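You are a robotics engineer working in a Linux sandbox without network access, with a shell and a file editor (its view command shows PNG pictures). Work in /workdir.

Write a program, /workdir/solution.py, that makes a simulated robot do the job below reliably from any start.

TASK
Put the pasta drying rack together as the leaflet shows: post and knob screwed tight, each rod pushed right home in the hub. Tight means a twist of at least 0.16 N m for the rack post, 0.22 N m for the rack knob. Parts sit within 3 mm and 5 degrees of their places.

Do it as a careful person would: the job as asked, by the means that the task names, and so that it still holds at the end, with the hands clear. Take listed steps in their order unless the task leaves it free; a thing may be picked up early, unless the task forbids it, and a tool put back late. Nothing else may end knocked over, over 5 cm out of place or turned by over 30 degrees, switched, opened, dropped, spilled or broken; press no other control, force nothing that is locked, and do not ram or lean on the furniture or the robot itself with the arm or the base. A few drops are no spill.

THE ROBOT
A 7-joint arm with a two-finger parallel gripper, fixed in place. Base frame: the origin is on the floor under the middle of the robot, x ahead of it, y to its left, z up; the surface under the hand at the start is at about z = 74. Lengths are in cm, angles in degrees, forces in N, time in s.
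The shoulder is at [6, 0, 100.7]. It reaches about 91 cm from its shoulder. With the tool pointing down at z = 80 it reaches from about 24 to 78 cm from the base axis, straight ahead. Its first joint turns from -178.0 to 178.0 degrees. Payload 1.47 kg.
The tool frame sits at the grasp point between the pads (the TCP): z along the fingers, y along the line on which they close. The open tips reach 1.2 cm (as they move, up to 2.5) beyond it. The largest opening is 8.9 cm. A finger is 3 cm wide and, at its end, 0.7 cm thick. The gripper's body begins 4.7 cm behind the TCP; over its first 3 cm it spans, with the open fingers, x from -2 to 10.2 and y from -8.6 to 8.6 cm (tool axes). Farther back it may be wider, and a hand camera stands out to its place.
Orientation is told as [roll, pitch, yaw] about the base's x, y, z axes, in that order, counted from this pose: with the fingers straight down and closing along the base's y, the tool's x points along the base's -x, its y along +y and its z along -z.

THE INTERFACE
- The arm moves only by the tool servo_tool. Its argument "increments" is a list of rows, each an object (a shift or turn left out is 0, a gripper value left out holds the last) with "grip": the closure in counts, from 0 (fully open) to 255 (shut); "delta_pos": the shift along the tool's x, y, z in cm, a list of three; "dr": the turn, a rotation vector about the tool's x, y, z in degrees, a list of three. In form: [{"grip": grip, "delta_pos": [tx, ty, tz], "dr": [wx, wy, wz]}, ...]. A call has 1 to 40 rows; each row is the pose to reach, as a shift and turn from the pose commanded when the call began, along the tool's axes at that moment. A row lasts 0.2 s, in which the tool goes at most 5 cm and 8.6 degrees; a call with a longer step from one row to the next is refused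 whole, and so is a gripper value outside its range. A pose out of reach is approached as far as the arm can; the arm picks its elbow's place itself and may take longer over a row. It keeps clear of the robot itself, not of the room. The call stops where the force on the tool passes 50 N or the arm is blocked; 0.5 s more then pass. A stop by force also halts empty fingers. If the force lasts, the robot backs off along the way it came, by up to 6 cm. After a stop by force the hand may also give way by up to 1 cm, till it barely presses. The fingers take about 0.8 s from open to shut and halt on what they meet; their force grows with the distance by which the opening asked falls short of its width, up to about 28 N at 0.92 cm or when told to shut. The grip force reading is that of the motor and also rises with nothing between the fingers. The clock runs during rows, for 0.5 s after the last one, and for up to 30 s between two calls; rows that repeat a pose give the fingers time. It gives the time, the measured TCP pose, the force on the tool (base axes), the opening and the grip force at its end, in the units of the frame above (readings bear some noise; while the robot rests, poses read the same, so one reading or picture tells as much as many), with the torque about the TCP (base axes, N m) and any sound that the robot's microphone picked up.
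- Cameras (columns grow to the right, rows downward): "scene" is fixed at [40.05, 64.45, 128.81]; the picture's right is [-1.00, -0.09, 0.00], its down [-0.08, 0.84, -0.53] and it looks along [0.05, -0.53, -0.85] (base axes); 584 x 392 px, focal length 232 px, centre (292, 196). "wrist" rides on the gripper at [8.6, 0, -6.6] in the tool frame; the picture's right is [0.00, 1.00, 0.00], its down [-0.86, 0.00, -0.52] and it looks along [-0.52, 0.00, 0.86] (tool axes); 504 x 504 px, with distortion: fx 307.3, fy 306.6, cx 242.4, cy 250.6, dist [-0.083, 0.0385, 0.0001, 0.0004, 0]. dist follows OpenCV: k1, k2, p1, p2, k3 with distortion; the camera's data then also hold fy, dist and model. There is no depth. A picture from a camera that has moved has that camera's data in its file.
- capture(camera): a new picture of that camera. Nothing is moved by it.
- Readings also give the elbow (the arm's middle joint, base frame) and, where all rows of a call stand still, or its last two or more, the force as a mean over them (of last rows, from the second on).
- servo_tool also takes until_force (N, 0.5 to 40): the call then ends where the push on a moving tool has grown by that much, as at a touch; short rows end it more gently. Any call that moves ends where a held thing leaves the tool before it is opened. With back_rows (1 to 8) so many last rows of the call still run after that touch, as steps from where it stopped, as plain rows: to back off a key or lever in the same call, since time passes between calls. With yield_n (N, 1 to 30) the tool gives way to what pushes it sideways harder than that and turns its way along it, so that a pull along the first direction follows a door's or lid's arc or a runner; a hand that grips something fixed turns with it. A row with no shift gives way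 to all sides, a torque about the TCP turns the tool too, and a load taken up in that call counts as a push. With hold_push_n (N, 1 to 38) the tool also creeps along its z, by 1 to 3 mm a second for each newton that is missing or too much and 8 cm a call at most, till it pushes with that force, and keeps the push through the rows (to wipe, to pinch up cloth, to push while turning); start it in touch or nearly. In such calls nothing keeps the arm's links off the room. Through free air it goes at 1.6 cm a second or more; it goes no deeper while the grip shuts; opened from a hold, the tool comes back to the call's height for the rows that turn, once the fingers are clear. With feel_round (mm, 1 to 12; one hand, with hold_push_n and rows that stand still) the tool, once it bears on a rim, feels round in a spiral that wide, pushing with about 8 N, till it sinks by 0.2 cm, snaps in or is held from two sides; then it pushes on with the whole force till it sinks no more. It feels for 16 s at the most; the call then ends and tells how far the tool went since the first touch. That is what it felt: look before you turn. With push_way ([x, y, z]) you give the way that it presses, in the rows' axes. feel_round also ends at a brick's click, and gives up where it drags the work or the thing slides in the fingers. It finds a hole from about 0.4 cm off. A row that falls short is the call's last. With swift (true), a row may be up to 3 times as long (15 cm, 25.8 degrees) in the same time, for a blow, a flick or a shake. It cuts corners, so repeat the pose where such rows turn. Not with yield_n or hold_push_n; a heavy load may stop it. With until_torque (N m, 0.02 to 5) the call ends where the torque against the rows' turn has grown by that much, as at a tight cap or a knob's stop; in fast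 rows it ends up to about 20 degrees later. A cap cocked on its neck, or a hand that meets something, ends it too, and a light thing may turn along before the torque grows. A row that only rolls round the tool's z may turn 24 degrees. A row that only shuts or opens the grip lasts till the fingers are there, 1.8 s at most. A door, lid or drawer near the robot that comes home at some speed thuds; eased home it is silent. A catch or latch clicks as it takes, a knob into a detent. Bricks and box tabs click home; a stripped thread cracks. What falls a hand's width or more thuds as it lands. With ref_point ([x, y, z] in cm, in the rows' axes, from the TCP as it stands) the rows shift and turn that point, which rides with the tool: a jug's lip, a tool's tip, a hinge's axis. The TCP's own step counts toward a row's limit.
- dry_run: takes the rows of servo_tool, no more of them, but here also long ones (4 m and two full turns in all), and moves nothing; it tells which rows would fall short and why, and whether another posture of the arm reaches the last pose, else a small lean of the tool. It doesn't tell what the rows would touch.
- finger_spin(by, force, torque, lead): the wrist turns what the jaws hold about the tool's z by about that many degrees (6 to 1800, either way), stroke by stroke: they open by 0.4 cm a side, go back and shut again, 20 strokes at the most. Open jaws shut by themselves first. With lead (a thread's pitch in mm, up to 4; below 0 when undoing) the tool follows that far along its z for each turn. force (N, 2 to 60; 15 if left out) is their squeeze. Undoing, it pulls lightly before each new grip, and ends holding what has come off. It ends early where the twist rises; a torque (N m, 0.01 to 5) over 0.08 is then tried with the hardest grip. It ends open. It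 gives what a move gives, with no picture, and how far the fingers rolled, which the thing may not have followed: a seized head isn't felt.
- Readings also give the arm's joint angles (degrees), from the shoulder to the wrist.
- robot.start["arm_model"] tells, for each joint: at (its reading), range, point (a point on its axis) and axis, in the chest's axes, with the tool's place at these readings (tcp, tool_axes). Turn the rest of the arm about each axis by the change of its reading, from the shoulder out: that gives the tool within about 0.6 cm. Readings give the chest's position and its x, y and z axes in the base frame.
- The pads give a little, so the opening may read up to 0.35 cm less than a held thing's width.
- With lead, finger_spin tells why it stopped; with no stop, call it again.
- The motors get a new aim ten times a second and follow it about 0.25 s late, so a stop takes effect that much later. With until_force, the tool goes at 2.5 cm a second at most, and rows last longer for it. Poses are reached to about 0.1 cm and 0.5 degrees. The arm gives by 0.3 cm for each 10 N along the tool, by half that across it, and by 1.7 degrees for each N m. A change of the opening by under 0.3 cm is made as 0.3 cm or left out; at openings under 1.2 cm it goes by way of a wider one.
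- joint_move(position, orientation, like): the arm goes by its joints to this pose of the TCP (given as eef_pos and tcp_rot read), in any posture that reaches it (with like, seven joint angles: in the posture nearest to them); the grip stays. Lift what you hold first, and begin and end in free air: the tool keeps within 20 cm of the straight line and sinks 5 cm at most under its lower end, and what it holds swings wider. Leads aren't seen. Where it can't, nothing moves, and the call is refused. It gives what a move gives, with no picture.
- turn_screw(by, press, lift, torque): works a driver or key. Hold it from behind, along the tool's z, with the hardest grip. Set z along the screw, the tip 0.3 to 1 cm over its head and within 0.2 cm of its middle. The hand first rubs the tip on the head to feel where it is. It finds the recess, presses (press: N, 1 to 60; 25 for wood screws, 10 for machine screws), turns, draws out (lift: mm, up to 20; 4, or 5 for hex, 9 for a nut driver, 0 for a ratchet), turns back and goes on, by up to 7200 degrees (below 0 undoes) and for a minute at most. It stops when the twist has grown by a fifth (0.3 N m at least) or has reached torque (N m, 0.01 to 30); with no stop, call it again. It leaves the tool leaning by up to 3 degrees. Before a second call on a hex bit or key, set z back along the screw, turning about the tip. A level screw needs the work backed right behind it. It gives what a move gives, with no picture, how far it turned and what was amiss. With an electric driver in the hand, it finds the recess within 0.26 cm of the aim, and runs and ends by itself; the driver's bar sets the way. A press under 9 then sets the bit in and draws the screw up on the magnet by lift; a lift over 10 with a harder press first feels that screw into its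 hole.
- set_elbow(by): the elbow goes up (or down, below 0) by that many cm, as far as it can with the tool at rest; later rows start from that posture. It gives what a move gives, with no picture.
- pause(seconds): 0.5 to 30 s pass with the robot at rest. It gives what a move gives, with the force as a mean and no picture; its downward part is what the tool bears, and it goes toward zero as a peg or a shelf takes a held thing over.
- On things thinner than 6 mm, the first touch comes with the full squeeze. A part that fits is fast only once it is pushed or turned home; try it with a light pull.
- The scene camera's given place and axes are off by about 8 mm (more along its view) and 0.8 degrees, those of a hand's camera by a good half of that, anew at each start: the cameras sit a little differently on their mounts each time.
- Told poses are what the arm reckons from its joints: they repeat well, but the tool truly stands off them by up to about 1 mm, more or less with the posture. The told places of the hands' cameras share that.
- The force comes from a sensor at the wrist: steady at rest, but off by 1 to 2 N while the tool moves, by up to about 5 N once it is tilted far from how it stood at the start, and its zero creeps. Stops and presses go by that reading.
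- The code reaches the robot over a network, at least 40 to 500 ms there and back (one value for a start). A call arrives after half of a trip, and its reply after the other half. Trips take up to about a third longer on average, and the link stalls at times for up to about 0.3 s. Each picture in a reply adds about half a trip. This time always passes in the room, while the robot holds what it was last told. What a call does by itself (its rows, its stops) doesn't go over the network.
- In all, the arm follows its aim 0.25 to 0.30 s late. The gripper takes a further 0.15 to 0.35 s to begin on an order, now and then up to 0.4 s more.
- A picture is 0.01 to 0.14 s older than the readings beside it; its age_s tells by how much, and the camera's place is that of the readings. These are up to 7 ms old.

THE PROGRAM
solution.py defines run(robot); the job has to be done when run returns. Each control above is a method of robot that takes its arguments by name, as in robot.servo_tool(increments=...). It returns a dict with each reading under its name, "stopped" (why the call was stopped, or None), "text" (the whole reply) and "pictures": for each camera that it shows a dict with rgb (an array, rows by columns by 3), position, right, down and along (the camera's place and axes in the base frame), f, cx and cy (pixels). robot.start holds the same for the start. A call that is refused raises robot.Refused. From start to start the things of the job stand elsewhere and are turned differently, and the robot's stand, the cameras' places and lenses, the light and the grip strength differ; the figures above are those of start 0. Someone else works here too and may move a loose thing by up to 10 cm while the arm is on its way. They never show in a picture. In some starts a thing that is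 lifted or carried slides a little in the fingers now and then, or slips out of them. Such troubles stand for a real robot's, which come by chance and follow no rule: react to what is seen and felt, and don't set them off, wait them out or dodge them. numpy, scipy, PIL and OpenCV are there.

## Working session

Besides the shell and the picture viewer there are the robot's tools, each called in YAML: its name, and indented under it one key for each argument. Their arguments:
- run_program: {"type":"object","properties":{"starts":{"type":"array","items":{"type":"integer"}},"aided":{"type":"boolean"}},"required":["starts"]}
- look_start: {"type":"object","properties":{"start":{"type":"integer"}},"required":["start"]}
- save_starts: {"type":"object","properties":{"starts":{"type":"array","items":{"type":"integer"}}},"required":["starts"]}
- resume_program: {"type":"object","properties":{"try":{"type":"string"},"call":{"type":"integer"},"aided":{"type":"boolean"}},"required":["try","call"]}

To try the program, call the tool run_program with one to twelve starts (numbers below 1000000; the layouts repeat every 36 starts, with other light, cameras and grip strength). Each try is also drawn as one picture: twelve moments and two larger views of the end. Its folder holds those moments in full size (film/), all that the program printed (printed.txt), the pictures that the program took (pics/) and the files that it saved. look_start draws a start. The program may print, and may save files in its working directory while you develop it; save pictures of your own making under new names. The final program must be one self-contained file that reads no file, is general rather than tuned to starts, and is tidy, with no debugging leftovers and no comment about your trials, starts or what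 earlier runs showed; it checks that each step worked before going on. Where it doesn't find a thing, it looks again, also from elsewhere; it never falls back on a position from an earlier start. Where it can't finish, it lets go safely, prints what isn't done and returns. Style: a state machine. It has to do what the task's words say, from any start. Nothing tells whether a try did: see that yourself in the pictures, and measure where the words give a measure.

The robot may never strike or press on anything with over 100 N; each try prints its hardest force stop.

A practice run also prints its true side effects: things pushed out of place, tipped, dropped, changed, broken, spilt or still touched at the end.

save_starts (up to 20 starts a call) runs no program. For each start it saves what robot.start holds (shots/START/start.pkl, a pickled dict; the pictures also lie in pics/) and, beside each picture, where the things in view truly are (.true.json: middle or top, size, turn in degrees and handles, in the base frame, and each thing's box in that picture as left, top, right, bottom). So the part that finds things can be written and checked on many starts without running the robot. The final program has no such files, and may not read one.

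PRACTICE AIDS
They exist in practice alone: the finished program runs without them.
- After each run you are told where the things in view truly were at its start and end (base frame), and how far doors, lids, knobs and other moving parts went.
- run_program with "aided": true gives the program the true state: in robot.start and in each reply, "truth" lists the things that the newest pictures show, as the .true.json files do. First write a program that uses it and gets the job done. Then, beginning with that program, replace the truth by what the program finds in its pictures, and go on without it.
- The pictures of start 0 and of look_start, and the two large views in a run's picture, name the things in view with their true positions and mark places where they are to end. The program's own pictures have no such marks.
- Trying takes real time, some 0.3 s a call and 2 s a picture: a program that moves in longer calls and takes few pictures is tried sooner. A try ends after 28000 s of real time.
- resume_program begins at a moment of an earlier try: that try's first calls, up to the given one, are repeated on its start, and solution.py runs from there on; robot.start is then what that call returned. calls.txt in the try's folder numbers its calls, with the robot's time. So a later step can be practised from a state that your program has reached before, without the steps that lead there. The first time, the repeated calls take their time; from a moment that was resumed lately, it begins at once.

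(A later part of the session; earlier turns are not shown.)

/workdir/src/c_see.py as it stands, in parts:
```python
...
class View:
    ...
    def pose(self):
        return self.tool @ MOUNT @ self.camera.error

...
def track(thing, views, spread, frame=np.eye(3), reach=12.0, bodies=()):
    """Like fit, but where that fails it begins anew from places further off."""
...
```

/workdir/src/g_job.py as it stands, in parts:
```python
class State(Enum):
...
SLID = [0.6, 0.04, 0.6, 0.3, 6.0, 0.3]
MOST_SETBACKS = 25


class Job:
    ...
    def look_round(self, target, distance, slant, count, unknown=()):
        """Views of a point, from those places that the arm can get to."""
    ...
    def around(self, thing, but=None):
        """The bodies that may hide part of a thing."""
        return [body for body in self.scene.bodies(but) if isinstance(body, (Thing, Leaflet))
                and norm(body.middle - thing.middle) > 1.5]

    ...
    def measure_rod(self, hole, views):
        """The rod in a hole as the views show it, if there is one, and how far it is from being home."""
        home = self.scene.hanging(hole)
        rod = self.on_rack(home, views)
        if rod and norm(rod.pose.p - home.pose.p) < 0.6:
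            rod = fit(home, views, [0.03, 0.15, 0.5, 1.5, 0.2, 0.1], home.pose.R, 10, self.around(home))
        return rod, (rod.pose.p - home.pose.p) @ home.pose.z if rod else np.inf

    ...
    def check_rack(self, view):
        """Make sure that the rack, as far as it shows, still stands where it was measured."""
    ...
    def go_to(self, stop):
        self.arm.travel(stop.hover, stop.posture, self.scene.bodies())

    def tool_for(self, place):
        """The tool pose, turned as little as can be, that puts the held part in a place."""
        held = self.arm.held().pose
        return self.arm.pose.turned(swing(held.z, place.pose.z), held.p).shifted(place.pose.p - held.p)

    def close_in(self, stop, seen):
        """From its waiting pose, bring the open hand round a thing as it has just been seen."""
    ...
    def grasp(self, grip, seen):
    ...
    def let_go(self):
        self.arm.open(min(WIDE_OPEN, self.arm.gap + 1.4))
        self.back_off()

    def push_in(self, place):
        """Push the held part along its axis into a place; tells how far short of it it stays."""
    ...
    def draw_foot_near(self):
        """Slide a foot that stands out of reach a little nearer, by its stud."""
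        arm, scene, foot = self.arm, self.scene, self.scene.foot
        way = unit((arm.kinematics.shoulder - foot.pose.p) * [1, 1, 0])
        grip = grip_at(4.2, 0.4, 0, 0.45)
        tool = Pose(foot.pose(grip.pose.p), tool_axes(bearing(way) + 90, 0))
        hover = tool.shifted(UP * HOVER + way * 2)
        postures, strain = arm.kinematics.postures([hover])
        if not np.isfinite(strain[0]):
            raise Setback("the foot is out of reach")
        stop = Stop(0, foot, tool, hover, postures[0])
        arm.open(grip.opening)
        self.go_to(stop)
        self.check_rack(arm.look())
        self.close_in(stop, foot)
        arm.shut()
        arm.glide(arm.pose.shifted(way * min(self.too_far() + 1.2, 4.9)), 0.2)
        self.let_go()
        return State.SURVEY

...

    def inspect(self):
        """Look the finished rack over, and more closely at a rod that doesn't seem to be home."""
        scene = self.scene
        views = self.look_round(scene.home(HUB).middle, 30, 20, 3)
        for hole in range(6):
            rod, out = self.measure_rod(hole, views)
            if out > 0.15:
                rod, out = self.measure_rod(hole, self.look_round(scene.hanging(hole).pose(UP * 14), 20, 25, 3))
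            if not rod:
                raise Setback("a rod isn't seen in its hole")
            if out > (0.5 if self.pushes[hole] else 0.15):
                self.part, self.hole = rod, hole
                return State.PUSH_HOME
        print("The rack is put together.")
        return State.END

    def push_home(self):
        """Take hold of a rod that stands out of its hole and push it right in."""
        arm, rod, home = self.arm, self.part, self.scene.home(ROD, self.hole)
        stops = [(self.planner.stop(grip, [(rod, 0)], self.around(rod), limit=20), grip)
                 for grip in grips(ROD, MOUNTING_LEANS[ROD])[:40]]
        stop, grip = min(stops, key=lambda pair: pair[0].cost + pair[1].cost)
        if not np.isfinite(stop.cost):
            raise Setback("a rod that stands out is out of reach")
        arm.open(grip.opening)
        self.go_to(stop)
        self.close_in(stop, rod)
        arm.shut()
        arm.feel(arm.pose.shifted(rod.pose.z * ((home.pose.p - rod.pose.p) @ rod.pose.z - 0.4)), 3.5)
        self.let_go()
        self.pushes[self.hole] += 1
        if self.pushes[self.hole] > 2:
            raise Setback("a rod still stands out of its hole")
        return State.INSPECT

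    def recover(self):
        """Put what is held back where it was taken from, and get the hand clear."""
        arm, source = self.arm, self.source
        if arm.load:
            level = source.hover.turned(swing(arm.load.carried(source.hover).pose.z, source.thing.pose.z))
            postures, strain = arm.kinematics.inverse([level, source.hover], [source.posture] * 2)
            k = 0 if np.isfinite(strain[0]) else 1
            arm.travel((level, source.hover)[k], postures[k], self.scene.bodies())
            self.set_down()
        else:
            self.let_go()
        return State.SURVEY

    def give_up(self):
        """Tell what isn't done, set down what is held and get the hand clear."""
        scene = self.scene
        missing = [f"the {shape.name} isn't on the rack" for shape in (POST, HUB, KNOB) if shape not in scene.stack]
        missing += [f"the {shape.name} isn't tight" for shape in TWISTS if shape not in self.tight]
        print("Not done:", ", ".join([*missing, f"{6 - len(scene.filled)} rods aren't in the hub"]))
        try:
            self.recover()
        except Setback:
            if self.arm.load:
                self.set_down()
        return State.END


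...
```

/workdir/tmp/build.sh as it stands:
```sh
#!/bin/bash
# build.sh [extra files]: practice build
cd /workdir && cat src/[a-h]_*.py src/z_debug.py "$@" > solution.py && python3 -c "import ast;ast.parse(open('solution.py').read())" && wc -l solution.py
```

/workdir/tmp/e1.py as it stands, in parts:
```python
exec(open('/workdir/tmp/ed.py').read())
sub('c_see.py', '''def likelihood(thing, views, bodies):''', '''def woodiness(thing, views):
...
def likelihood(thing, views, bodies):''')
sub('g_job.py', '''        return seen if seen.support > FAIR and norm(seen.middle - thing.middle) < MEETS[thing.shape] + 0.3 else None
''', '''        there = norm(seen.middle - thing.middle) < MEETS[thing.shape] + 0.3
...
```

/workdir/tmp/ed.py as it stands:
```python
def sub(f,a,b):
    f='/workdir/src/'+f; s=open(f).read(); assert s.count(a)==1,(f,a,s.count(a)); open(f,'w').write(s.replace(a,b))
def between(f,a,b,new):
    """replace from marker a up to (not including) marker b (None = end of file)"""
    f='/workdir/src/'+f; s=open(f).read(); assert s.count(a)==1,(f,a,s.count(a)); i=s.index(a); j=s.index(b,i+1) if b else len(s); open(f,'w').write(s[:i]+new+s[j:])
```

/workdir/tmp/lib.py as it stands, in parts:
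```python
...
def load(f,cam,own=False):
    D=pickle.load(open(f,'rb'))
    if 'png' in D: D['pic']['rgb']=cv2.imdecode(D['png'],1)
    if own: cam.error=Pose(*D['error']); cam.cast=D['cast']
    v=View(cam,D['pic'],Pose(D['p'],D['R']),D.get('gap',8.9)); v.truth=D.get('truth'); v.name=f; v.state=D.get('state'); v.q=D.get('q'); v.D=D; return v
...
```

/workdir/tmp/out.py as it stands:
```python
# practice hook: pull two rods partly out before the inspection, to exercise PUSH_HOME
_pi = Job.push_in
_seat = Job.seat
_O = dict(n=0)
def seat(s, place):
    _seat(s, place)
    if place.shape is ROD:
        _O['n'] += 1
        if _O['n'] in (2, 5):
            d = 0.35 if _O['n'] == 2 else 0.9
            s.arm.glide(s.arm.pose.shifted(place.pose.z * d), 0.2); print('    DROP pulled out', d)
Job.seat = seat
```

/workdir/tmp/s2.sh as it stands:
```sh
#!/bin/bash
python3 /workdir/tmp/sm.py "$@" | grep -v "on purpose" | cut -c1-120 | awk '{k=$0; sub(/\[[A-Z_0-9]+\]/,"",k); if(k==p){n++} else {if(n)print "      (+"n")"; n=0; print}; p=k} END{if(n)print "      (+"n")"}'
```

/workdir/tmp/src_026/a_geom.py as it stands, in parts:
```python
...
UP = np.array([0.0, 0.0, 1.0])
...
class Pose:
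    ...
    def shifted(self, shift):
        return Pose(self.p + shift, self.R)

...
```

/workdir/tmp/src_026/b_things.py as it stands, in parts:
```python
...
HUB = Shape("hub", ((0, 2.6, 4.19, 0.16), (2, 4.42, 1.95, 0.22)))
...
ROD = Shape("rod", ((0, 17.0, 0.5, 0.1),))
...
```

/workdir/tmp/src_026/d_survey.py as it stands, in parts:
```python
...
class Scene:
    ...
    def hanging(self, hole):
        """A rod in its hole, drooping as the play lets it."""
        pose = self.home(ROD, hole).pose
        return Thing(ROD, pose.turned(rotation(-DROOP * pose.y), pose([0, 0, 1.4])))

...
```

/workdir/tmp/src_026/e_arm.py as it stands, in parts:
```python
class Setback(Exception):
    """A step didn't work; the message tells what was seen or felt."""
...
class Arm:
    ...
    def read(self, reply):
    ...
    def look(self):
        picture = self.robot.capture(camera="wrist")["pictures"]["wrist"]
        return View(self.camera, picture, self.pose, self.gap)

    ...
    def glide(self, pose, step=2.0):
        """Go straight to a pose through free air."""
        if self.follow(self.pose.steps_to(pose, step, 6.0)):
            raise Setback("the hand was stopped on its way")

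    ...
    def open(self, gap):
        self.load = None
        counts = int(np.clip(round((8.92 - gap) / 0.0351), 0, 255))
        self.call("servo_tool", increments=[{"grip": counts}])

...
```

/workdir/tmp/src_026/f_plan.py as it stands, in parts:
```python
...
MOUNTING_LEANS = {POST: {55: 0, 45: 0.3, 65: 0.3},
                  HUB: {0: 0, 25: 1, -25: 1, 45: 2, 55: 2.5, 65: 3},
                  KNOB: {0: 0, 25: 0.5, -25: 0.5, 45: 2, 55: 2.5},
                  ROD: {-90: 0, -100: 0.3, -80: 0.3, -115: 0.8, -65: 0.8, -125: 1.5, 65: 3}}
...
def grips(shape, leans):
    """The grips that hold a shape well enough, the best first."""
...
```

```bash
cd /workdir && cat > tmp/e2.py <<'E'
exec(open('/workdir/tmp/ed.py').read())
G='g_job.py'
between(G, '    def inspect(self):', '    def recover(self):', '''    def inspect(self):
        """Look the finished rack over, and more closely at a rod that doesn't seem to be home."""
        scene = self.scene
        views = self.look_round(scene.home(HUB).middle, 30, 20, 3)
        for hole in range(6):
            rod, out = self.measure_rod(hole, views)
            if out > 0.15:
                rod, out = self.measure_rod(hole, self.look_round(scene.hanging(hole).pose(UP * 14), 20, 25, 3))
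            if not rod:
                raise Setback("a rod isn't seen in its hole")
            if out > (0.25 if self.pushes[hole] else 0.15):
                self.part, self.hole = rod, hole
                return State.PUSH_HOME if self.pushes[hole] < MOST_PUSHES else State.GIVE_UP
        print("The rack is put together.")
        return State.END

    def push_home(self):
        """Take hold of a rod that stands out of its hole, lift it level and push it right in."""
        arm, rod, home = self.arm, self.part, self.scene.home(ROD, self.hole)
        self.pushes[self.hole] += 1
        stops = [(self.planner.stop(grip, [(rod, 0)], self.around(rod), limit=20), grip)
                 for grip in grips(ROD, MOUNTING_LEANS[ROD])[:40]]
        stop, grip = min(stops, key=lambda pair: pair[0].cost + pair[1].cost)
        if not np.isfinite(stop.cost):
            raise Setback("a rod that stands out is out of reach")
        arm.open(grip.opening)
        self.go_to(stop)
        self.close_in(stop, track(rod, [arm.look()], [0.02, 0.3, 0.02, 2, 0.1, 0.1], rod.pose.R, 10, self.around(rod)))
        self.grasp(grip, rod)
        try:
            arm.glide(self.tool_for(home).shifted(home.pose.z * ((rod.pose.p - home.pose.p) @ home.pose.z)), 0.2)
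            self.push_in(home)
        finally:
            self.let_go()
        return State.INSPECT

''')
sub(G, '''        self.close_in(stop, track(rod, [arm.look()], [0.02, 0.3, 0.02, 2, 0.1, 0.1], rod.pose.R, 10, self.around(rod)))
''', '''        self.check_rack(arm.look())
        self.close_in(stop, rod)
''')
sub(G, 'MOST_SETBACKS = 25\n', 'MOST_SETBACKS, MOST_PUSHES = 25, 4\n')
sub(G, '''        print("Not done:", ", ".join([*missing, f"{6 - len(scene.filled)} rods aren't in the hub"]))
''', '''        empty = 6 - len(scene.filled)
        missing += [f"{empty} of the rods aren't in the hub" if empty else "the rods aren't all seen to be right home"]
        print("Not done:", ", ".join(missing))
''')
E
python3 tmp/e2.py && tmp/build.sh tmp/out.py && cat > tmp/rr.py <<'E'
# rr.py RUN: from the truth in the last views, rod radii about the foot
import sys,glob,pickle,numpy as np
for d in sorted(glob.glob(f'/workdir/runs/{sys.argv[1]}_start*')):
    rods={};foot=None
    for f in sorted(glob.glob(d+'/v*.pkl'))[-3:]:
        T=pickle.load(open(f,'rb'))['truth'] or []
        for x in T:
            if x['name']=='rack hub': foot=np.array(x['centre'])
        for x in T:
            if x['name']=='drying rod' and foot is not None:
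                v=np.array(x['centre'])-foot; rods[round(np.degrees(np.arctan2(v[1],v[0]))/6)]=round(float(np.hypot(*v[:2])),2)
    print(d.split('/')[-1],list(rods.values()))
E
python3 tmp/rr.py 027
```

```text
1778 solution.py
027_start100 [9.9, 10.52, 9.89, 9.89, 10.0, 9.9]
027_start101 [9.97, 10.36, 9.9, 9.95, 9.86, 9.87]
027_start102 [9.9, 10.36, 9.92, 9.92, 10.1, 9.93]
027_start103 [9.9, 10.29, 9.98, 9.86, 9.89, 9.91]
027_start104 [9.86, 10.36, 9.99, 9.86, 10.08, 9.97]
027_start105 [9.87, 10.34, 9.92, 9.92, 10.31, 9.92]
027_start21 [9.95, 10.44, 9.9, 9.93, 10.07, 9.95]
027_start23 [9.95, 10.46, 9.92, 9.89, 9.95, 9.96]
```

run_program:
  starts: [106,107,108,109,110,111]
  aided: true

```text
start 106: the program ran to its end; ended at 902 s after 409 calls; force stops 0; side effects: none; picture: runs/028_start106/film.png
truly, at the start (base frame, cm): marble foot middle [55.2, 10.4, 76.5], turned -25.0 degrees; rack hub middle [51.4, -19.1, 77.1], turned 67.0 degrees; drying rod middle [43.5, 51.2, 76.6], turned 122.0 degrees; drying rod middle [45.6, 47.8, 76.6], turned 122.0 degrees; drying rod middle [47.7, 44.4, 76.6], turned 122.0 degrees; drying rod middle [49.8, 41.0, 76.6], turned 122.0 degrees; drying rod middle [51.9, 37.6, 76.6], turned 122.0 degrees; drying rod middle [54.0, 34.2, 76.6], turned 122.0 degrees; rack post middle [62.7, -7.8, 75.5], turned 40.0 degrees; rack knob middle [42.0, -6.9, 75.8], turned 93.0 degrees; rod board middle [48.7, 42.8, 75.3], turned -58.0 degrees
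truly, at the end (base frame, cm): marble foot middle [55.2, 10.4, 76.5], turned -25.0 degrees; rack hub middle [55.1, 10.5, 97.8], turned 110.0 degrees; drying rod middle [51.9, 19.8, 96.6], turned -152.0 degrees; drying rod middle [61.7, 17.9, 96.6], turned 147.0 degrees; drying rod middle [45.3, 12.1, 96.7], turned -93.0 degrees; drying rod middle [64.9, 8.5, 96.6], turned 88.0 degrees; drying rod middle [48.7, 2.9, 96.6], turned -32.0 degrees; drying rod middle [58.4, 1.1, 96.6], turned 28.0 degrees; rack post middle [55.2, 10.4, 89.4], turned 22.0 degrees; rack knob middle [55.2, 10.4, 101.8], turned -123.0 degrees
                                                                                                                                                                                                                                                                                                                                                                                                                                                                                                                                                                                                                                                                                                                                                                                                                                                                                                                                                                                                                                                                                                                                                                                                                                                                                                                                                                                                                                                                                                                                                                                                                                                                                                                                                                                                                                           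                                                                                                                                                                                                                                                                                                                                                                                                                                                                                                                                                                                                                                                                                                             
END setbacks 0 stack 3 rods 6 t=902 cpu=50

start 107: the program ran to its end; ended at 878 s after 374 calls; force stops 0; side effects: none; picture: runs/028_start107/film.png
truly, at the start (base frame, cm): marble foot middle [49.5, 10.4, 76.5], turned 18.0 degrees; rack hub middle [51.9, -11.6, 76.8], turned 121.0 degrees; drying rod middle [55.6, 52.8, 76.6], turned 85.0 degrees; drying rod middle [55.3, 48.8, 76.6], turned 85.0 degrees; drying rod middle [55.0, 44.8, 76.6], turned 85.0 degrees; drying rod middle [54.6, 40.8, 76.6], turned 85.0 degrees; drying rod middle [54.3, 36.9, 76.6], turned 85.0 degrees; drying rod middle [54.0, 32.9, 76.6], turned 85.0 degrees; rack post middle [71.5, -19.0, 75.9], turned 55.0 degrees; rack knob middle [41.0, -15.4, 76.7], turned 28.0 degrees; hub board middle [53.4, -19.9, 75.9], turned -88.0 degrees
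truly, at the end (base frame, cm): marble foot middle [49.5, 10.4, 76.5], turned 18.0 degrees; rack hub middle [49.5, 10.4, 97.8], turned -141.0 degrees; drying rod middle [47.8, 20.2, 96.6], turned -162.0 degrees; drying rod middle [57.2, 16.7, 96.6], turned 138.0 degrees; drying rod middle [40.2, 13.9, 96.6], turned -102.0 degrees; drying rod middle [58.8, 6.9, 96.6], turned 77.0 degrees; drying rod middle [41.8, 4.2, 96.6], turned -42.0 degrees; drying rod middle [51.1, 0.6, 96.6], turned 18.0 degrees; rack post middle [49.5, 10.4, 89.4], turned -51.0 degrees; rack knob middle [49.5, 10.4, 101.8], turned 64.0 degrees
                                                                                                                                                                                                                                                                                                                                                                                                                                                                                                                                                                                                                                                                                                                                                                                                                                                                                                                                                                                                                                                                                                                                                                                                                                                                                                                                                                                                                                                                                                                                                                                                                                                                                                                                                                                                                                           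                                                                                                                                                                                                                                                                                                                                                                                                                                                                                                                                                                                                                                                                                                             
END setbacks 0 stack 3 rods 6 t=878 cpu=41

start 108: the program ran to its end; ended at 1241 s after 492 calls; force stops 0; side effects: none; picture: runs/028_start108/film.png
truly, at the start (base frame, cm): marble foot middle [52.8, 21.2, 76.5], turned -163.0 degrees; rack hub middle [50.9, -22.0, 77.1], turned -126.0 degrees; drying rod middle [47.1, 59.3, 76.6], turned 119.0 degrees; drying rod middle [49.1, 55.8, 76.6], turned 119.0 degrees; drying rod middle [51.0, 52.3, 76.6], turned 119.0 degrees; drying rod middle [53.0, 48.8, 76.6], turned 119.0 degrees; drying rod middle [54.9, 45.3, 76.6], turned 119.0 degrees; drying rod middle [56.9, 41.8, 76.6], turned 119.0 degrees; rack post middle [65.5, -5.0, 75.9], turned 55.0 degrees; rack knob middle [40.6, -22.0, 76.7], turned 129.0 degrees; hub board middle [48.3, -18.5, 75.9], turned -86.0 degrees
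truly, at the end (base frame, cm): marble foot middle [52.8, 21.2, 76.5], turned -163.0 degrees; rack hub middle [52.8, 21.2, 97.8], turned -65.0 degrees; drying rod middle [48.7, 30.2, 96.6], turned -146.0 degrees; drying rod middle [58.5, 29.5, 96.6], turned 155.0 degrees; drying rod middle [42.9, 21.9, 96.6], turned -85.0 degrees; drying rod middle [62.7, 20.5, 96.6], turned 94.0 degrees; drying rod middle [57.0, 12.2, 96.6], turned 34.0 degrees; drying rod middle [47.0, 13.2, 96.6], turned -27.0 degrees; rack post middle [52.8, 21.2, 89.4], turned -44.0 degrees; rack knob middle [52.8, 21.2, 101.8], turned 175.0 degrees
                                                                                                                                                                                                                                                                                                                                                                                                                                                                                                                                                                                                                                                                                                                                                                                                                                                                                                                                                                                                                                                                                                                                                                                                                                                                                                                                                                                                                                                                                                                                                                                                                                                                                                                                                                                                                                       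                                                                                                                                                                                                                                                                                                                                                                                                                                                                                                                                                                                                                                                                                                                
END setbacks 3 stack 3 rods 6 t=1240 cpu=82

start 109: the program ran to its end; ended at 826 s after 358 calls; force stops 0; side effects: none; picture: runs/028_start109/film.png
truly, at the start (base frame, cm): marble foot middle [44.7, 4.0, 76.5], turned -46.0 degrees; rack hub middle [48.3, -16.4, 77.1], turned 66.0 degrees; drying rod middle [51.3, 45.4, 76.6], turned 58.0 degrees; drying rod middle [49.2, 42.0, 76.6], turned 58.0 degrees; drying rod middle [47.0, 38.7, 76.6], turned 58.0 degrees; drying rod middle [44.9, 35.3, 76.6], turned 58.0 degrees; drying rod middle [42.8, 31.9, 76.6], turned 58.0 degrees; drying rod middle [40.6, 28.5, 76.6], turned 58.0 degrees; rack post middle [65.4, -8.6, 75.5], turned -46.0 degrees; rack knob middle [35.3, -18.9, 76.7], turned -29.0 degrees; hub board middle [48.0, -20.0, 75.9], turned -90.0 degrees
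truly, at the end (base frame, cm): marble foot middle [44.7, 4.0, 76.5], turned -46.0 degrees; rack hub middle [44.7, 4.1, 97.8], turned 83.0 degrees; drying rod middle [46.0, 13.9, 96.6], turned -179.0 degrees; drying rod middle [36.7, 10.0, 96.6], turned -118.0 degrees; drying rod middle [53.9, 7.8, 96.6], turned 121.0 degrees; drying rod middle [35.7, 0.0, 96.6], turned 113.0 degrees; drying rod middle [52.5, -2.0, 96.6], turned 61.0 degrees; drying rod middle [43.4, -5.8, 96.6], turned 1.0 degrees; rack post middle [44.7, 4.0, 89.4], turned -58.0 degrees; rack knob middle [44.7, 4.0, 101.8], turned 1.0 degrees
                                                                                                                                                                                                                                                                                                                                                                                                                                                                                                                                                                                                                                                                                                                                                                                                                                                                                                                                                                                                                                                                                                                                                                                                                                                                                                                                                                                                                                                                                                                                                                                                                                                                                                                                                                                                                                                 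                                                                                                                                                                                                                                                                                                                                                                                                                                                                                                                                                                                                                                                                                                       
END setbacks 0 stack 3 rods 6 t=826 cpu=40

start 110: the program ran to its end; ended at 890 s after 416 calls; force stops 0; side effects: none; picture: runs/028_start110/film.png
truly, at the start (base frame, cm): marble foot middle [48.2, -2.1, 76.5], turned -94.0 degrees; rack hub middle [41.4, -21.4, 77.1], turned -41.0 degrees; drying rod middle [44.8, 40.7, 76.6], turned 75.0 degrees; drying rod middle [43.7, 36.9, 76.6], turned 75.0 degrees; drying rod middle [42.6, 33.0, 76.6], turned 75.0 degrees; drying rod middle [41.6, 29.2, 76.6], turned 75.0 degrees; drying rod middle [40.5, 25.3, 76.6], turned 75.0 degrees; drying rod middle [39.4, 21.5, 76.6], turned 75.0 degrees; rack post middle [55.0, -25.8, 75.5], turned 95.0 degrees; rack knob middle [25.1, -32.8, 75.8], turned 106.0 degrees; rod board middle [42.1, 31.2, 75.3], turned -105.0 degrees; pasta rack leaflet middle [72.5, -2.7, 87.3], turned -80.0 degrees; hub board middle [38.0, -25.0, 75.9], turned -90.0 degrees
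truly, at the end (base frame, cm): marble foot middle [48.2, -2.1, 76.5], turned -94.0 degrees; rack hub middle [48.2, -2.1, 97.8], turned -19.0 degrees; drying rod middle [46.1, 7.6, 96.6], turned -159.0 degrees; drying rod middle [55.6, 4.5, 96.6], turned 140.0 degrees; drying rod middle [38.9, 1.2, 96.6], turned -108.0 degrees; drying rod middle [40.7, -8.6, 96.7], turned -39.0 degrees; drying rod middle [57.6, -5.2, 96.6], turned 80.0 degrees; drying rod middle [50.2, -11.8, 96.6], turned 20.0 degrees; rack post middle [48.2, -2.1, 89.4], turned -59.0 degrees; rack knob middle [48.2, -2.1, 101.8], turned -156.0 degrees
                                                                                                                                                                                                                                                                                                                                                                                                                                                                                                                                                                                                                                                                                                                                                                                                                                                                                                                                                                                                                                                                                                                                                                                                                                                                                                                                                                                                                                                                                                                                                                                                                                                                                                                                                                                                                                        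                                                                                                                                                                                                                                                                                                                                                                                                                                                                                                                                                                                                                                                                                                                
END setbacks 1 stack 3 rods 6 t=890 cpu=50

start 111: the program ran to its end; ended at 933 s after 400 calls; force stops 0; side effects: none; picture: runs/028_start111/film.png
truly, at the start (base frame, cm): marble foot middle [72.9, 8.5, 76.5], turned 2.0 degrees; rack hub middle [56.1, -28.5, 77.1], turned -159.0 degrees; drying rod middle [60.8, 51.2, 76.6], turned 102.0 degrees; drying rod middle [61.6, 47.3, 76.6], turned 102.0 degrees; drying rod middle [62.5, 43.4, 76.6], turned 102.0 degrees; drying rod middle [63.3, 39.5, 76.6], turned 102.0 degrees; drying rod middle [64.1, 35.6, 76.6], turned 102.0 degrees; drying rod middle [65.0, 31.7, 76.6], turned 102.0 degrees; rack post middle [66.4, -12.9, 75.5], turned 110.0 degrees; rack knob middle [49.5, -19.1, 76.7], turned -147.0 degrees; hub board middle [57.3, -24.2, 75.9], turned -90.0 degrees
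truly, at the end (base frame, cm): marble foot middle [68.5, 8.0, 76.5], turned 1.0 degrees; rack hub middle [68.5, 7.9, 97.8], turned -127.0 degrees; drying rod middle [64.8, 17.1, 96.6], turned -150.0 degrees; drying rod middle [74.7, 15.6, 96.6], turned 150.0 degrees; drying rod middle [58.7, 9.5, 96.7], turned -97.0 degrees; drying rod middle [78.3, 6.4, 96.6], turned 83.0 degrees; drying rod middle [62.3, 0.2, 96.6], turned -30.0 degrees; drying rod middle [72.3, -1.2, 96.6], turned 31.0 degrees; rack post middle [68.5, 8.0, 89.4], turned -72.0 degrees; rack knob middle [68.5, 8.0, 101.8], turned -24.0 degrees
                                                                                                                                                                                                                                                                                                                                                                                                                                                                                                                                                                                                                                                                                                                                                                                                                                                                                                                                                                                                                                                                                                                                                                                                                                                                                                                                                                                                                                                                                                                                                                                                                                                                                                                                                                                                                                                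                                                                                                                                                                                                                                                                                                                                                                                                                                                                                                                                                                                                                                                                                                        
END setbacks 0 stack 3 rods 6 t=932 cpu=63
```

```bash
cd /workdir; python3 tmp/rr.py 028; tmp/s2.sh 028 2>&1 | cut -c1-150 | head -80
```

```text
028_start106 [9.84, 9.92, 9.93, 10.0, 9.94, 9.96]
028_start107 [9.95, 9.95, 9.94, 9.94, 9.89, 9.93]
028_start108 [9.89, 10.07, 9.92, 9.92, 9.93, 9.88]
028_start109 [9.89, 9.94, 9.92, 9.89, 9.9, 9.98]
028_start110 [9.92, 9.92, 9.87, 9.92, 9.9, 9.9]
028_start111 [9.92, 9.89, 9.93, 9.91, 9.89, 9.86]
028_start106 ['END setbacks 0 stack 3 rods 6 t=902 cpu=50'] DONE
  [LOCATE100] plan aside grip [1.64 0.   0.96] lean 115 open 5.0 cost 1.2 3.0 0.3 [ -68  
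  [LOCATE126] plan aside grip [1.38 0.   4.14] lean 40 open 5.0 cost 1.1 2.1 1.3 [ -82   
  [PICK133] load moved [ 0.23 -0.01 -0.19] 5.5 deg
  [MOUNT254] DROP pulled out 0.35
  [MOUNT325] DROP pulled out 0.9
  [PUSH_H371] PUSH_HOME call 371 t=829 cpu=43
  [PUSH_H393] PUSH_HOME call 393 t=872 cpu=48
028_start107 ['END setbacks 0 stack 3 rods 6 t=878 cpu=41'] DONE
  [MOUNT204] DROP pulled out 0.35
  [MOUNT277] DROP pulled out 0.9
  [MOUNT302] pushed rod short 2.45 x2
  [PUSH_H336] PUSH_HOME call 336 t=800 cpu=35
  [PUSH_H358] PUSH_HOME call 358 t=845 cpu=39
028_start108 ['END setbacks 3 stack 3 rods 6 t=1240 cpu=82'] DONE
  [MOUNT211] DROP pulled out 0.35
  [PICK260] the rod isn't seen clearly in the fingers
  [PICK290] load moved [ 1.87 -0.03 -0.57] 3.5 deg
  [MOUNT299] the rod has slid too far in the fingers
  [MOUNT332] the rod isn't seen clearly in the fingers
  [MOUNT390] DROP pulled out 0.9
  [MOUNT415] pushed rod short 2.34 x2
  [PUSH_H450] PUSH_HOME call 450 t=1151 cpu=76
  [PUSH_H476] PUSH_HOME call 476 t=1206 cpu=79
028_start109 ['END setbacks 0 stack 3 rods 6 t=826 cpu=40'] DONE
  [MOUNT200] DROP pulled out 0.35
  [MOUNT273] DROP pulled out 0.9
  [PUSH_H319] PUSH_HOME call 319 t=752 cpu=34
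  [PUSH_H342] PUSH_HOME call 342 t=797 cpu=37
028_start110 ['END setbacks 1 stack 3 rods 6 t=890 cpu=50'] DONE
  [MOUNT179] the rod has slid too far in the fingers
  [MOUNT221] pushed rod short 2.44 x2
  [MOUNT260] DROP pulled out 0.35
  [MOUNT333] DROP pulled out 0.9
  [PUSH_H378] PUSH_HOME call 378 t=822 cpu=45
  [PUSH_H400] PUSH_HOME call 400 t=862 cpu=48
028_start111 ['END setbacks 0 stack 3 rods 6 t=932 cpu=63'] DONE
  [DRAW_F21] DRAW_FOOT_NEAR call 21 t=38 cpu=15
  [MOUNT234] load moved [0.09 0.01 0.73] 0.5 deg
  [MOUNT234] DROP pulled out 0.35
  [MOUNT285] pushed rod short 2.26
  [MOUNT315] DROP pulled out 0.9
  [PUSH_H362] PUSH_HOME call 362 t=857 cpu=57
  [PUSH_H384] PUSH_HOME call 384 t=901 cpu=61
```

```bash
cd /workdir && grep -v "jm \[" runs/028_start108/printed.txt | cut -c1-150 | awk '/^LOCATE call 25/,/^MOUNT call 390/' | grep -v "fit foot\|fit post\|fit hub\|identify rod\|track post\|track hub\|track knob" | awk '!/^SURVEY/{print} /^SURVEY/{print; while((getline line)>0){ if(line ~ /^LOCATE/){print line; break}}}' | head -90; echo;  grep -v "jm \[" runs/028_start110/printed.txt | cut -c1-150 | awk '/^MOUNT call 179/,/^SURVEY/' | grep -v "fit foot\|fit post\|fit hub"
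```

```text
LOCATE call 25 t=46 cpu=13
    identify post v12 s0.75 [65.4  -5.05 75.81] tilt 94.1 az 55.1 err [-0.1  -0.05 -0.09] tilt 94
    plan mount grip [1.32 0.   8.93] lean 55 open 4.6 cost 0.5 0.7 0.3 [ 23  66 -36  50   1  94 124] [  5  40  -1  80  40 100  42]
PICK call 29 t=63 cpu=15
      load moved [ 0.05 -0.03  0.  ] 0.1 deg
MOUNT call 38 t=84 cpu=15
      load moved [-0.   -0.02  0.01] 0.0 deg
      load moved [-0.   -0.    0.01] 0.1 deg
    #46 [53.7, 20.32, 87.02] F [1.1, 2.0, 2.2] gap 3.0 ["stopped in row 18: touch 
    pushed post short -0.07
TIGHTEN call 49 t=102 cpu=16
    spin 0.28 None 180.0 2 gap 4.48 [52.85, 21.13, 97.25] [ 26   8  -2 106   0  66  84] []
    spin 0.28 None 180.0 2 gap 4.48 [52.77, 21.26, 97.15] [ 24   8   0 106   0  66  84] []
    spin 0.28 None 180.0 2 gap 4.48 [52.87, 21.13, 97.09] [ 22   8   2 106   0  66  84] []
    spin 0.28 None 180.0 2 gap 4.48 [52.82, 21.23, 97.04] [ 21   8   3 106   0  66  84] []
    spin 0.28 None 180.0 2 gap 4.48 [52.85, 21.19, 96.99] [ 20   8   4 106  -1  65  84] []
    spin 0.28 None 180.0 2 gap 4.48 [52.87, 21.15, 96.96] [ 20   8   5 106  -1  65  85] []
    spin 0.28 None 180.0 2 gap 4.48 [52.79, 21.28, 96.89] [ 19   8   5 106  -1  65  85] []
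    spin 0.28 the twist at the wrist rose to the torque asked for 132.0 3 gap 4.48 [52.82, 21.2, 96.78] [ 16   9  10 106  -2  65  27] []
LOCATE call 78 t=232 cpu=17
    identify hub v23 s0.82 [ 50.83 -22.    77.03] tilt 0.2 az 119.5 err [-0.07  0.   -0.07] tilt 0 yaw -126
    plan mount grip [0.   0.   5.25] lean -0 open 5.4 cost 0.7 0.0 0.0 [-26  12   0 119   0  49   4] [24  7  0 87  0 86 -6]
PICK call 82 t=241 cpu=18
      load moved [ 0.   -0.02 -0.04] 0.0 deg
MOUNT call 90 t=259 cpu=19
      load moved [ 0.03 -0.03 -0.05] 0.2 deg
      load moved [ 0.01 -0.01 -0.01] 0.2 deg
    pushed hub short 0.02
LOCATE call 101 t=289 cpu=20
    identify knob v32 s0.84 [ 40.63 -22.    76.55] tilt 0.8 az 88.2 err [ 0.03  0.   -0.15] tilt 0
    plan mount grip [0.   0.   3.79] lean -0 open 5.0 cost 0.0 0.1 0.0 [-32  -2   0 139   0  43  -2] [24  7  0 90  0 83 -6]
PICK call 108 t=302 cpu=22
    fit knob v34 s0.92 [ 40.69 -22.04  76.55] tilt 0.1 az 93.2 err [ 0.09 -0.04 -0.15] tilt 0
    fit knob v35 s0.75 [ 40.7  -21.95  81.53] tilt 0.5 az 65.6 err [ 0.   -0.05 -0.17] tilt 0
      load moved [-0.01 -0.03 -0.01] 0.0 deg
MOUNT call 116 t=318 cpu=22
    fit knob v36 s0.85 [ 52.74  21.18 105.98] tilt 0.3 az -100.9 err [ 0.04  0.08 -0.12] tilt 1
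      load moved [ 0.03 -0.02 -0.02] 0.1 deg
    fit knob v37 s0.87 [ 52.8   21.27 103.54] tilt 0.2 az 136.5 err [ 0.    0.07 -0.06] tilt 0
      load moved [ 0.02 -0.01 -0.03] 0.1 deg
    #123 [52.86, 21.22, 104.52] F [0.4, 1.1, -0.7] gap 3.36 ["stopped in row 12: touch 
    pushed knob short 0.08
TIGHTEN call 126 t=336 cpu=23
    spin 0.3 None 180.0 2 gap 4.88 [52.85, 21.17, 104.35] [24  7  0 96  0 77 84] []
    spin 0.3 None 180.0 2 gap 4.88 [52.84, 21.22, 104.29] [22  7  2 96  0 77 85] []
    spin 0.3 None 180.0 2 gap 4.88 [52.8, 21.21, 104.22] [21  7  4 96 -1 77 85] []
    spin 0.3 None 180.0 2 gap 4.88 [52.83, 21.18, 104.16] [20  7  5 96 -1 77 85] []
    spin 0.3 None 180.0 2 gap 4.88 [52.85, 21.24, 104.09] [19  7  6 96 -1 77 86] []
    spin 0.3 None 180.0 2 gap 4.88 [52.83, 21.14, 104.06] [19  6  6 97 -1 76 85] []
    spin 0.3 None 180.0 2 gap 4.88 [52.78, 21.27, 104.0] [18  7  6 97 -1 77 85] []
    spin 0.3 None 180.0 2 gap 4.88 [52.84, 21.14, 103.95] [18  7  7 97 -1 77 85] []
    spin 0.3 None 180.0 2 gap 4.88 [52.79, 21.26, 103.91] [18  7  7 97 -1 76 85] []
    spin 0.3 None 180.0 2 gap 4.88 [52.82, 21.16, 103.79] [18  7  7 97 -1 76 85] []
    spin 0.3 None 180.0 2 gap 4.88 [52.81, 21.19, 103.76] [18  7  7 98 -1 76 86] []
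    spin 0.3 None 180.0 2 gap 4.88 [52.81, 21.21, 103.73] [17  7  8 97 -1 76 85] []
    spin 0.3 the twist at the wrist rose to the torque asked for 1.0 2 gap 4.88 [52.82, 21.26, 103.75] [ 10   7  16  97  -2  76 -79] []
FIND_HOLES call 163 t=515 cpu=24
    holes (np.float64(55.41192045465703), 0.5874916950922192) [55.0]
LOCATE call 169 t=528 cpu=24
    plan mount grip [-1.34  0.    8.5 ] lean -90 open 2.6 cost 0.0 0.1 0.8 [39 44  0 72  0 63 10] [ 12 -11   0 121   4  75 135]
PICK call 176 t=546 cpu=25
    track rod v47 s0.82 [56.88 41.85 76.56] tilt 89.8 az 29.0 err [-0.02  0.05 -0.04] tilt 90 yaw 119
    fit rod v48 s0.95 [56.87 41.85 76.55] tilt 89.7 az 29.1 err [-0.03  0.05 -0.05] tilt 90 yaw 119
    fit rod v49 s0.80 [56.84 41.89 81.59] tilt 89.7 az 29.2 err [ 0.04 -0.01 -0.01] tilt 90 yaw 119
    track rod v49 s0.81 [56.83 41.89 81.58] tilt 89.7 az 29.2 err [ 0.03 -0.01 -0.02] tilt 90 yaw 119
      load moved [-0.   -0.04  0.03] 0.1 deg
MOUNT call 185 t=567 cpu=26
    fit rod v50 s0.92 [44.91  9.79 99.78] tilt 90.1 az -124.6 err [ 0.01 -0.11 -0.02] tilt 90 yaw -33
      load moved [-0.   -0.02 -0.02] 0.1 deg
    fit rod v51 s0.95 [45.22 10.31 96.9 ] tilt 90.1 az -124.6 err [ 0.02 -0.09 -0.  ] tilt 90 yaw -33
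      load moved [ 0.   -0.01  0.  ] 0.0 deg
    #193 [47.27, 12.91, 98.28] F [0.2, -0.1, 0.3] gap 0.96 ["stopped in row 37: touch 
    pushed rod short 0.06
    track rod v52 s0.90 [47.17 13.04 96.61] tilt 92.1 az -124.5 err [-0.03 -0.06 -0.09] tilt 92 yaw -24
LOCATE call 196 t=592 cpu=26
    plan mount grip [-1.34  0.    8.5 ] lean -90 open 2.6 cost 0.0 0.1 0.1 [43 46  0 69  0 65 14] [10 11  0 96  0 73 74]
PICK call 202 t=602 cpu=27
    track rod v55 s0.80 [55.02 45.36 76.55] tilt 89.8 az 29.1 err [ 0.12  0.06 -0.05] tilt 90 yaw 119
    fit rod v56 s0.67 [54.96 45.37 76.55] tilt 89.9 az 29.1 err [ 0.06  0.07 -0.05] tilt 90 yaw 119
    fit rod v57 s0.97 [54.89 45.36 81.57] tilt 89.9 az 29.0 err [-0.01 -0.04 -0.03] tilt 90 yaw 119
      load moved [-0.07 -0.04  0.01] 0.0 deg
MOUNT call 211 t=622 cpu=28
    fit rod v58 s0.93 [58.78  8.69 99.81] tilt 89.9 az -64.5 err [ 0.08 -0.11  0.01] tilt 90 yaw 25
      load moved [-0.01 -0.01 -0.01] 0.1 deg
    fit rod v59 s0.98 [58.47  9.33 96.82] tilt 90.0 az -64.6 err [0.07 0.03 0.02] tilt 90 yaw 25
      load moved [-0.   -0.01 -0.01] 0.1 deg
    #218 [57.03, 12.16, 98.33] F [0.5, 0.1, 0.0] gap 0.96 ["stopped in row 39: touch 
    pushed rod short 0.07
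    DROP pulled out 0.35
    track rod v60 s0.90 [57.24 11.92 96.6 ] tilt 92.1 az -64.4 err [ 0.04  0.02 -0.  ] tilt 93 yaw 35

MOUNT call 179 t=477 cpu=22
    fit rod v50 s0.37 [ 51.05 -15.65  99.79] tilt 89.7 az -78.1 err [ 0.45 -2.15  0.69] tilt 87 yaw 1
    track rod v50 s0.79 [ 50.59 -13.43  99.34] tilt 88.6 az -78.1 err [-0.01  0.07  0.24] tilt 87 yaw 1
MOUNT: the rod has slid too far in the fingers
RECOVER call 184 t=484 cpu=23
    #188 [39.46, 21.57, 78.65] F [0.2, 0.4, 0.3] gap 0.96 ["stopped in row 24: touch 
SURVEY call 190 t=499 cpu=23
```

```bash
cd /workdir && for a in 107:302 108:415 110:221 111:285; do s=${a%:*}; c=${a#*:}; grep -v "jm \[" runs/028_start$s/printed.txt | cut -c1-170 | grep -B6 -A22 "^MOUNT call $c" | grep "plan\|fit rod\|track rod\|pushed\|touch" | head -14; grep holes runs/028_start$s/printed.txt; echo; done
```

```text
    plan mount grip [-1.34  0.    8.5 ] lean -90 open 2.6 cost 0.0 0.3 0.1 [45 56  0 53  4 67 49] [ 30   0   1 110   0  71 -69]
    track rod v87 s0.80 [55.55 52.69 76.78] tilt 90.1 az -4.9 err [-0.05 -0.11  0.18] tilt 90 yaw 85
    fit rod v88 s0.95 [55.55 52.68 76.76] tilt 90.2 az -4.8 err [-0.05 -0.12  0.16] tilt 90 yaw 85
    fit rod v89 s0.93 [55.54 52.72 81.8 ] tilt 90.2 az -4.9 err [-0.06 -0.08  0.2 ] tilt 90 yaw 85
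    fit rod v90 s0.93 [46.99 24.   99.81] tilt 89.8 az 99.7 err [-0.11 -0.1   0.11] tilt 89 yaw -174
    fit rod v91 s0.87 [47.2  23.47 96.82] tilt 90.0 az 99.7 err [ 0.   -0.03  0.12] tilt 89 yaw -174
    #308 [47.28, 22.53, 98.45] F [0.1, -0.2, 1.2] gap 0.97 ["stopped in row 13: touch 
    #309 [47.21, 22.51, 98.43] F [0.3, 0.1, 0.9] gap 0.97 ["stopped in row 4: touch 
    pushed rod short 2.45
    fit rod v92 s0.88 [47.04 23.39 96.6 ] tilt 89.8 az 99.4 err [-0.06 -0.01  0.1 ] tilt 89 yaw -174
    #314 [47.28, 22.85, 98.17] F [0.0, 0.7, 0.2] gap 0.97 ["stopped in row 11: touch 
    #315 [47.3, 22.85, 98.17] F [-0.2, 0.8, 0.0] gap 0.97 ["stopped in row 5: touch 
    pushed rod short 2.77
    holes (np.float64(39.82516564181286), 0.5195030115594728) [40.0]

    plan mount grip [-1.34  0.    8.5 ] lean -90 open 2.6 cost 0.0 0.8 0.1 [53 63  0 40  6 75 22] [ 39  10   0  97   0  73 -76]
    track rod v124 s0.77 [47.08 59.42 76.71] tilt 90.5 az 29.2 err [-0.02  0.02  0.11] tilt 90 yaw 119
    fit rod v125 s0.69 [47.07 59.46 76.7 ] tilt 90.5 az 29.2 err [-0.03  0.06  0.1 ] tilt 90 yaw 119
    fit rod v126 s0.92 [47.05 59.44 81.74] tilt 90.6 az 29.5 err [0.05 0.04 0.14] tilt 90 yaw 119
    fit rod v127 s0.85 [46.77 33.71 99.79] tilt 90.0 az 115.2 err [-0.03  0.01  0.09] tilt 89 yaw -159
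    fit rod v128 s0.90 [47.13 33.37 96.84] tilt 90.0 az 115.6 err [-0.07 -0.03  0.14] tilt 89 yaw -158
    #421 [47.52, 32.31, 98.44] F [-0.5, 0.9, 2.4] gap 0.96 ["stopped in row 13: touch 
    #422 [47.54, 32.29, 98.34] F [-0.1, 0.4, 0.8] gap 0.96 ["stopped in row 5: touch 
    pushed rod short 2.34
    fit rod v129 s0.90 [47.04 33.27 96.72] tilt 90.0 az 115.8 err [-0.06  0.07  0.12] tilt 90 yaw -152
    #427 [47.39, 32.67, 98.16] F [-0.1, 1.3, 0.0] gap 0.96 ["stopped in row 10: touch 
    #428 [47.37, 32.67, 98.09] F [-0.2, 1.7, -0.3] gap 0.96 ["stopped in row 4: touch 
    pushed rod short 2.77
    holes (np.float64(55.41192045465703), 0.5874916950922192) [55.0]

    plan mount grip [-1.34  0.    8.5 ] lean -90 open 2.6 cost 0.0 0.7 0.1 [ 35  -6   0 145   0  41  51] [-19   0   0 109   0  71  59]
    track rod v62 s1.00 [37.17 22.19 76.48] tilt 89.9 az -15.5 err [-0.13  0.09 -0.12] tilt 90 yaw 74
    fit rod v63 s0.99 [37.16 22.17 76.48] tilt 89.9 az -15.5 err [-0.14  0.07 -0.12] tilt 90 yaw 74
    fit rod v64 s0.99 [37.23 22.19 81.54] tilt 90.0 az -15.5 err [-0.07 -0.01 -0.06] tilt 90 yaw 74
    fit rod v65 s0.80 [ 51.   -15.69  99.92] tilt 90.1 az -78.1 err [-0.    0.11  0.22] tilt 90 yaw 13
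    track rod v65 s0.85 [ 51.   -15.67  99.67] tilt 90.1 az -78.0 err [-0.    0.13 -0.03] tilt 90 yaw 13
    fit rod v66 s0.90 [ 50.91 -15.08  96.82] tilt 90.1 az -78.0 err [0.01 0.12 0.22] tilt 90 yaw 13
    #229 [50.82, -14.32, 98.24] F [-0.4, -0.7, 0.3] gap 0.96 ["stopped in row 11: touch 
    #230 [50.77, -14.02, 98.39] F [-0.9, 0.0, 2.3] gap 0.96 ["stopped in row 6: touch 
    #231 [50.74, -14.04, 98.33] F [-0.5, -0.2, 1.5] gap 0.96 ["stopped in row 5: touch 
    pushed rod short 2.44
    fit rod v67 s0.87 [ 50.95 -15.    96.67] tilt 89.5 az -78.2 err [-0.05  0.1   0.17] tilt 90 yaw 13
    #236 [50.73, -14.06, 98.27] F [-0.7, -0.3, 0.6] gap 0.96 ["stopped in row 13: touch 
    #237 [50.69, -14.04, 98.26] F [0.2, -1.3, 2.1] gap 0.96 ["stopped in row 4: touch 
    holes (np.float64(41.84266552372588), 0.7704766148221334) [41.0]
    holes (np.float64(41.91933316465849), 0.7543033423492014) [41.0]

    plan mount grip [-1.34  0.    7.5 ] lean -90 open 2.6 cost 0.1 0.0 2.0 [38 58  0 48  0 74 26] [ -12   16   37   93  -26   87 -142]
    track rod v82 s0.91 [62.41 43.36 76.59] tilt 89.9 az 12.1 err [-0.09 -0.04 -0.01] tilt 90 yaw 102
    fit rod v83 s0.85 [62.4  43.35 76.58] tilt 89.8 az 12.1 err [-0.1  -0.05 -0.02] tilt 90 yaw 102
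    fit rod v84 s0.92 [62.41 43.35 81.57] tilt 89.8 az 11.9 err [-0.09 -0.05 -0.03] tilt 90 yaw 102
    fit rod v85 s0.92 [54.63 10.1  99.89] tilt 89.7 az 171.3 err [ 0.03 -0.   -0.01] tilt 90 yaw -98
    fit rod v86 s0.89 [55.26  9.82 96.87] tilt 89.7 az 171.3 err [-0.04  0.02 -0.03] tilt 90 yaw -98
    #292 [57.48, 10.04, 98.07] F [1.2, -1.6, 0.0] gap 0.95 ["stopped in row 13: touch 
    #293 [57.47, 10.04, 98.07] F [1.3, -1.2, 0.0] gap 0.95 ["stopped in row 3: touch 
    pushed rod short 2.26
    fit rod v87 s0.87 [55.23  9.88 96.71] tilt 89.5 az 171.5 err [ 0.03 -0.02  0.01] tilt 90 yaw -98
    #298 [59.8, 9.58, 98.12] F [0.7, -0.4, -0.4] gap 0.95 ["stopped in row 38: touch 
    pushed rod short -0.11
    track rod v88 s0.96 [58.64  9.25 96.67] tilt 92.0 az 172.1 err [-0.06 -0.05 -0.03] tilt 92 yaw -96
    holes (np.float64(51.44441806910171), 0.5397084641827012) [53.0]
```

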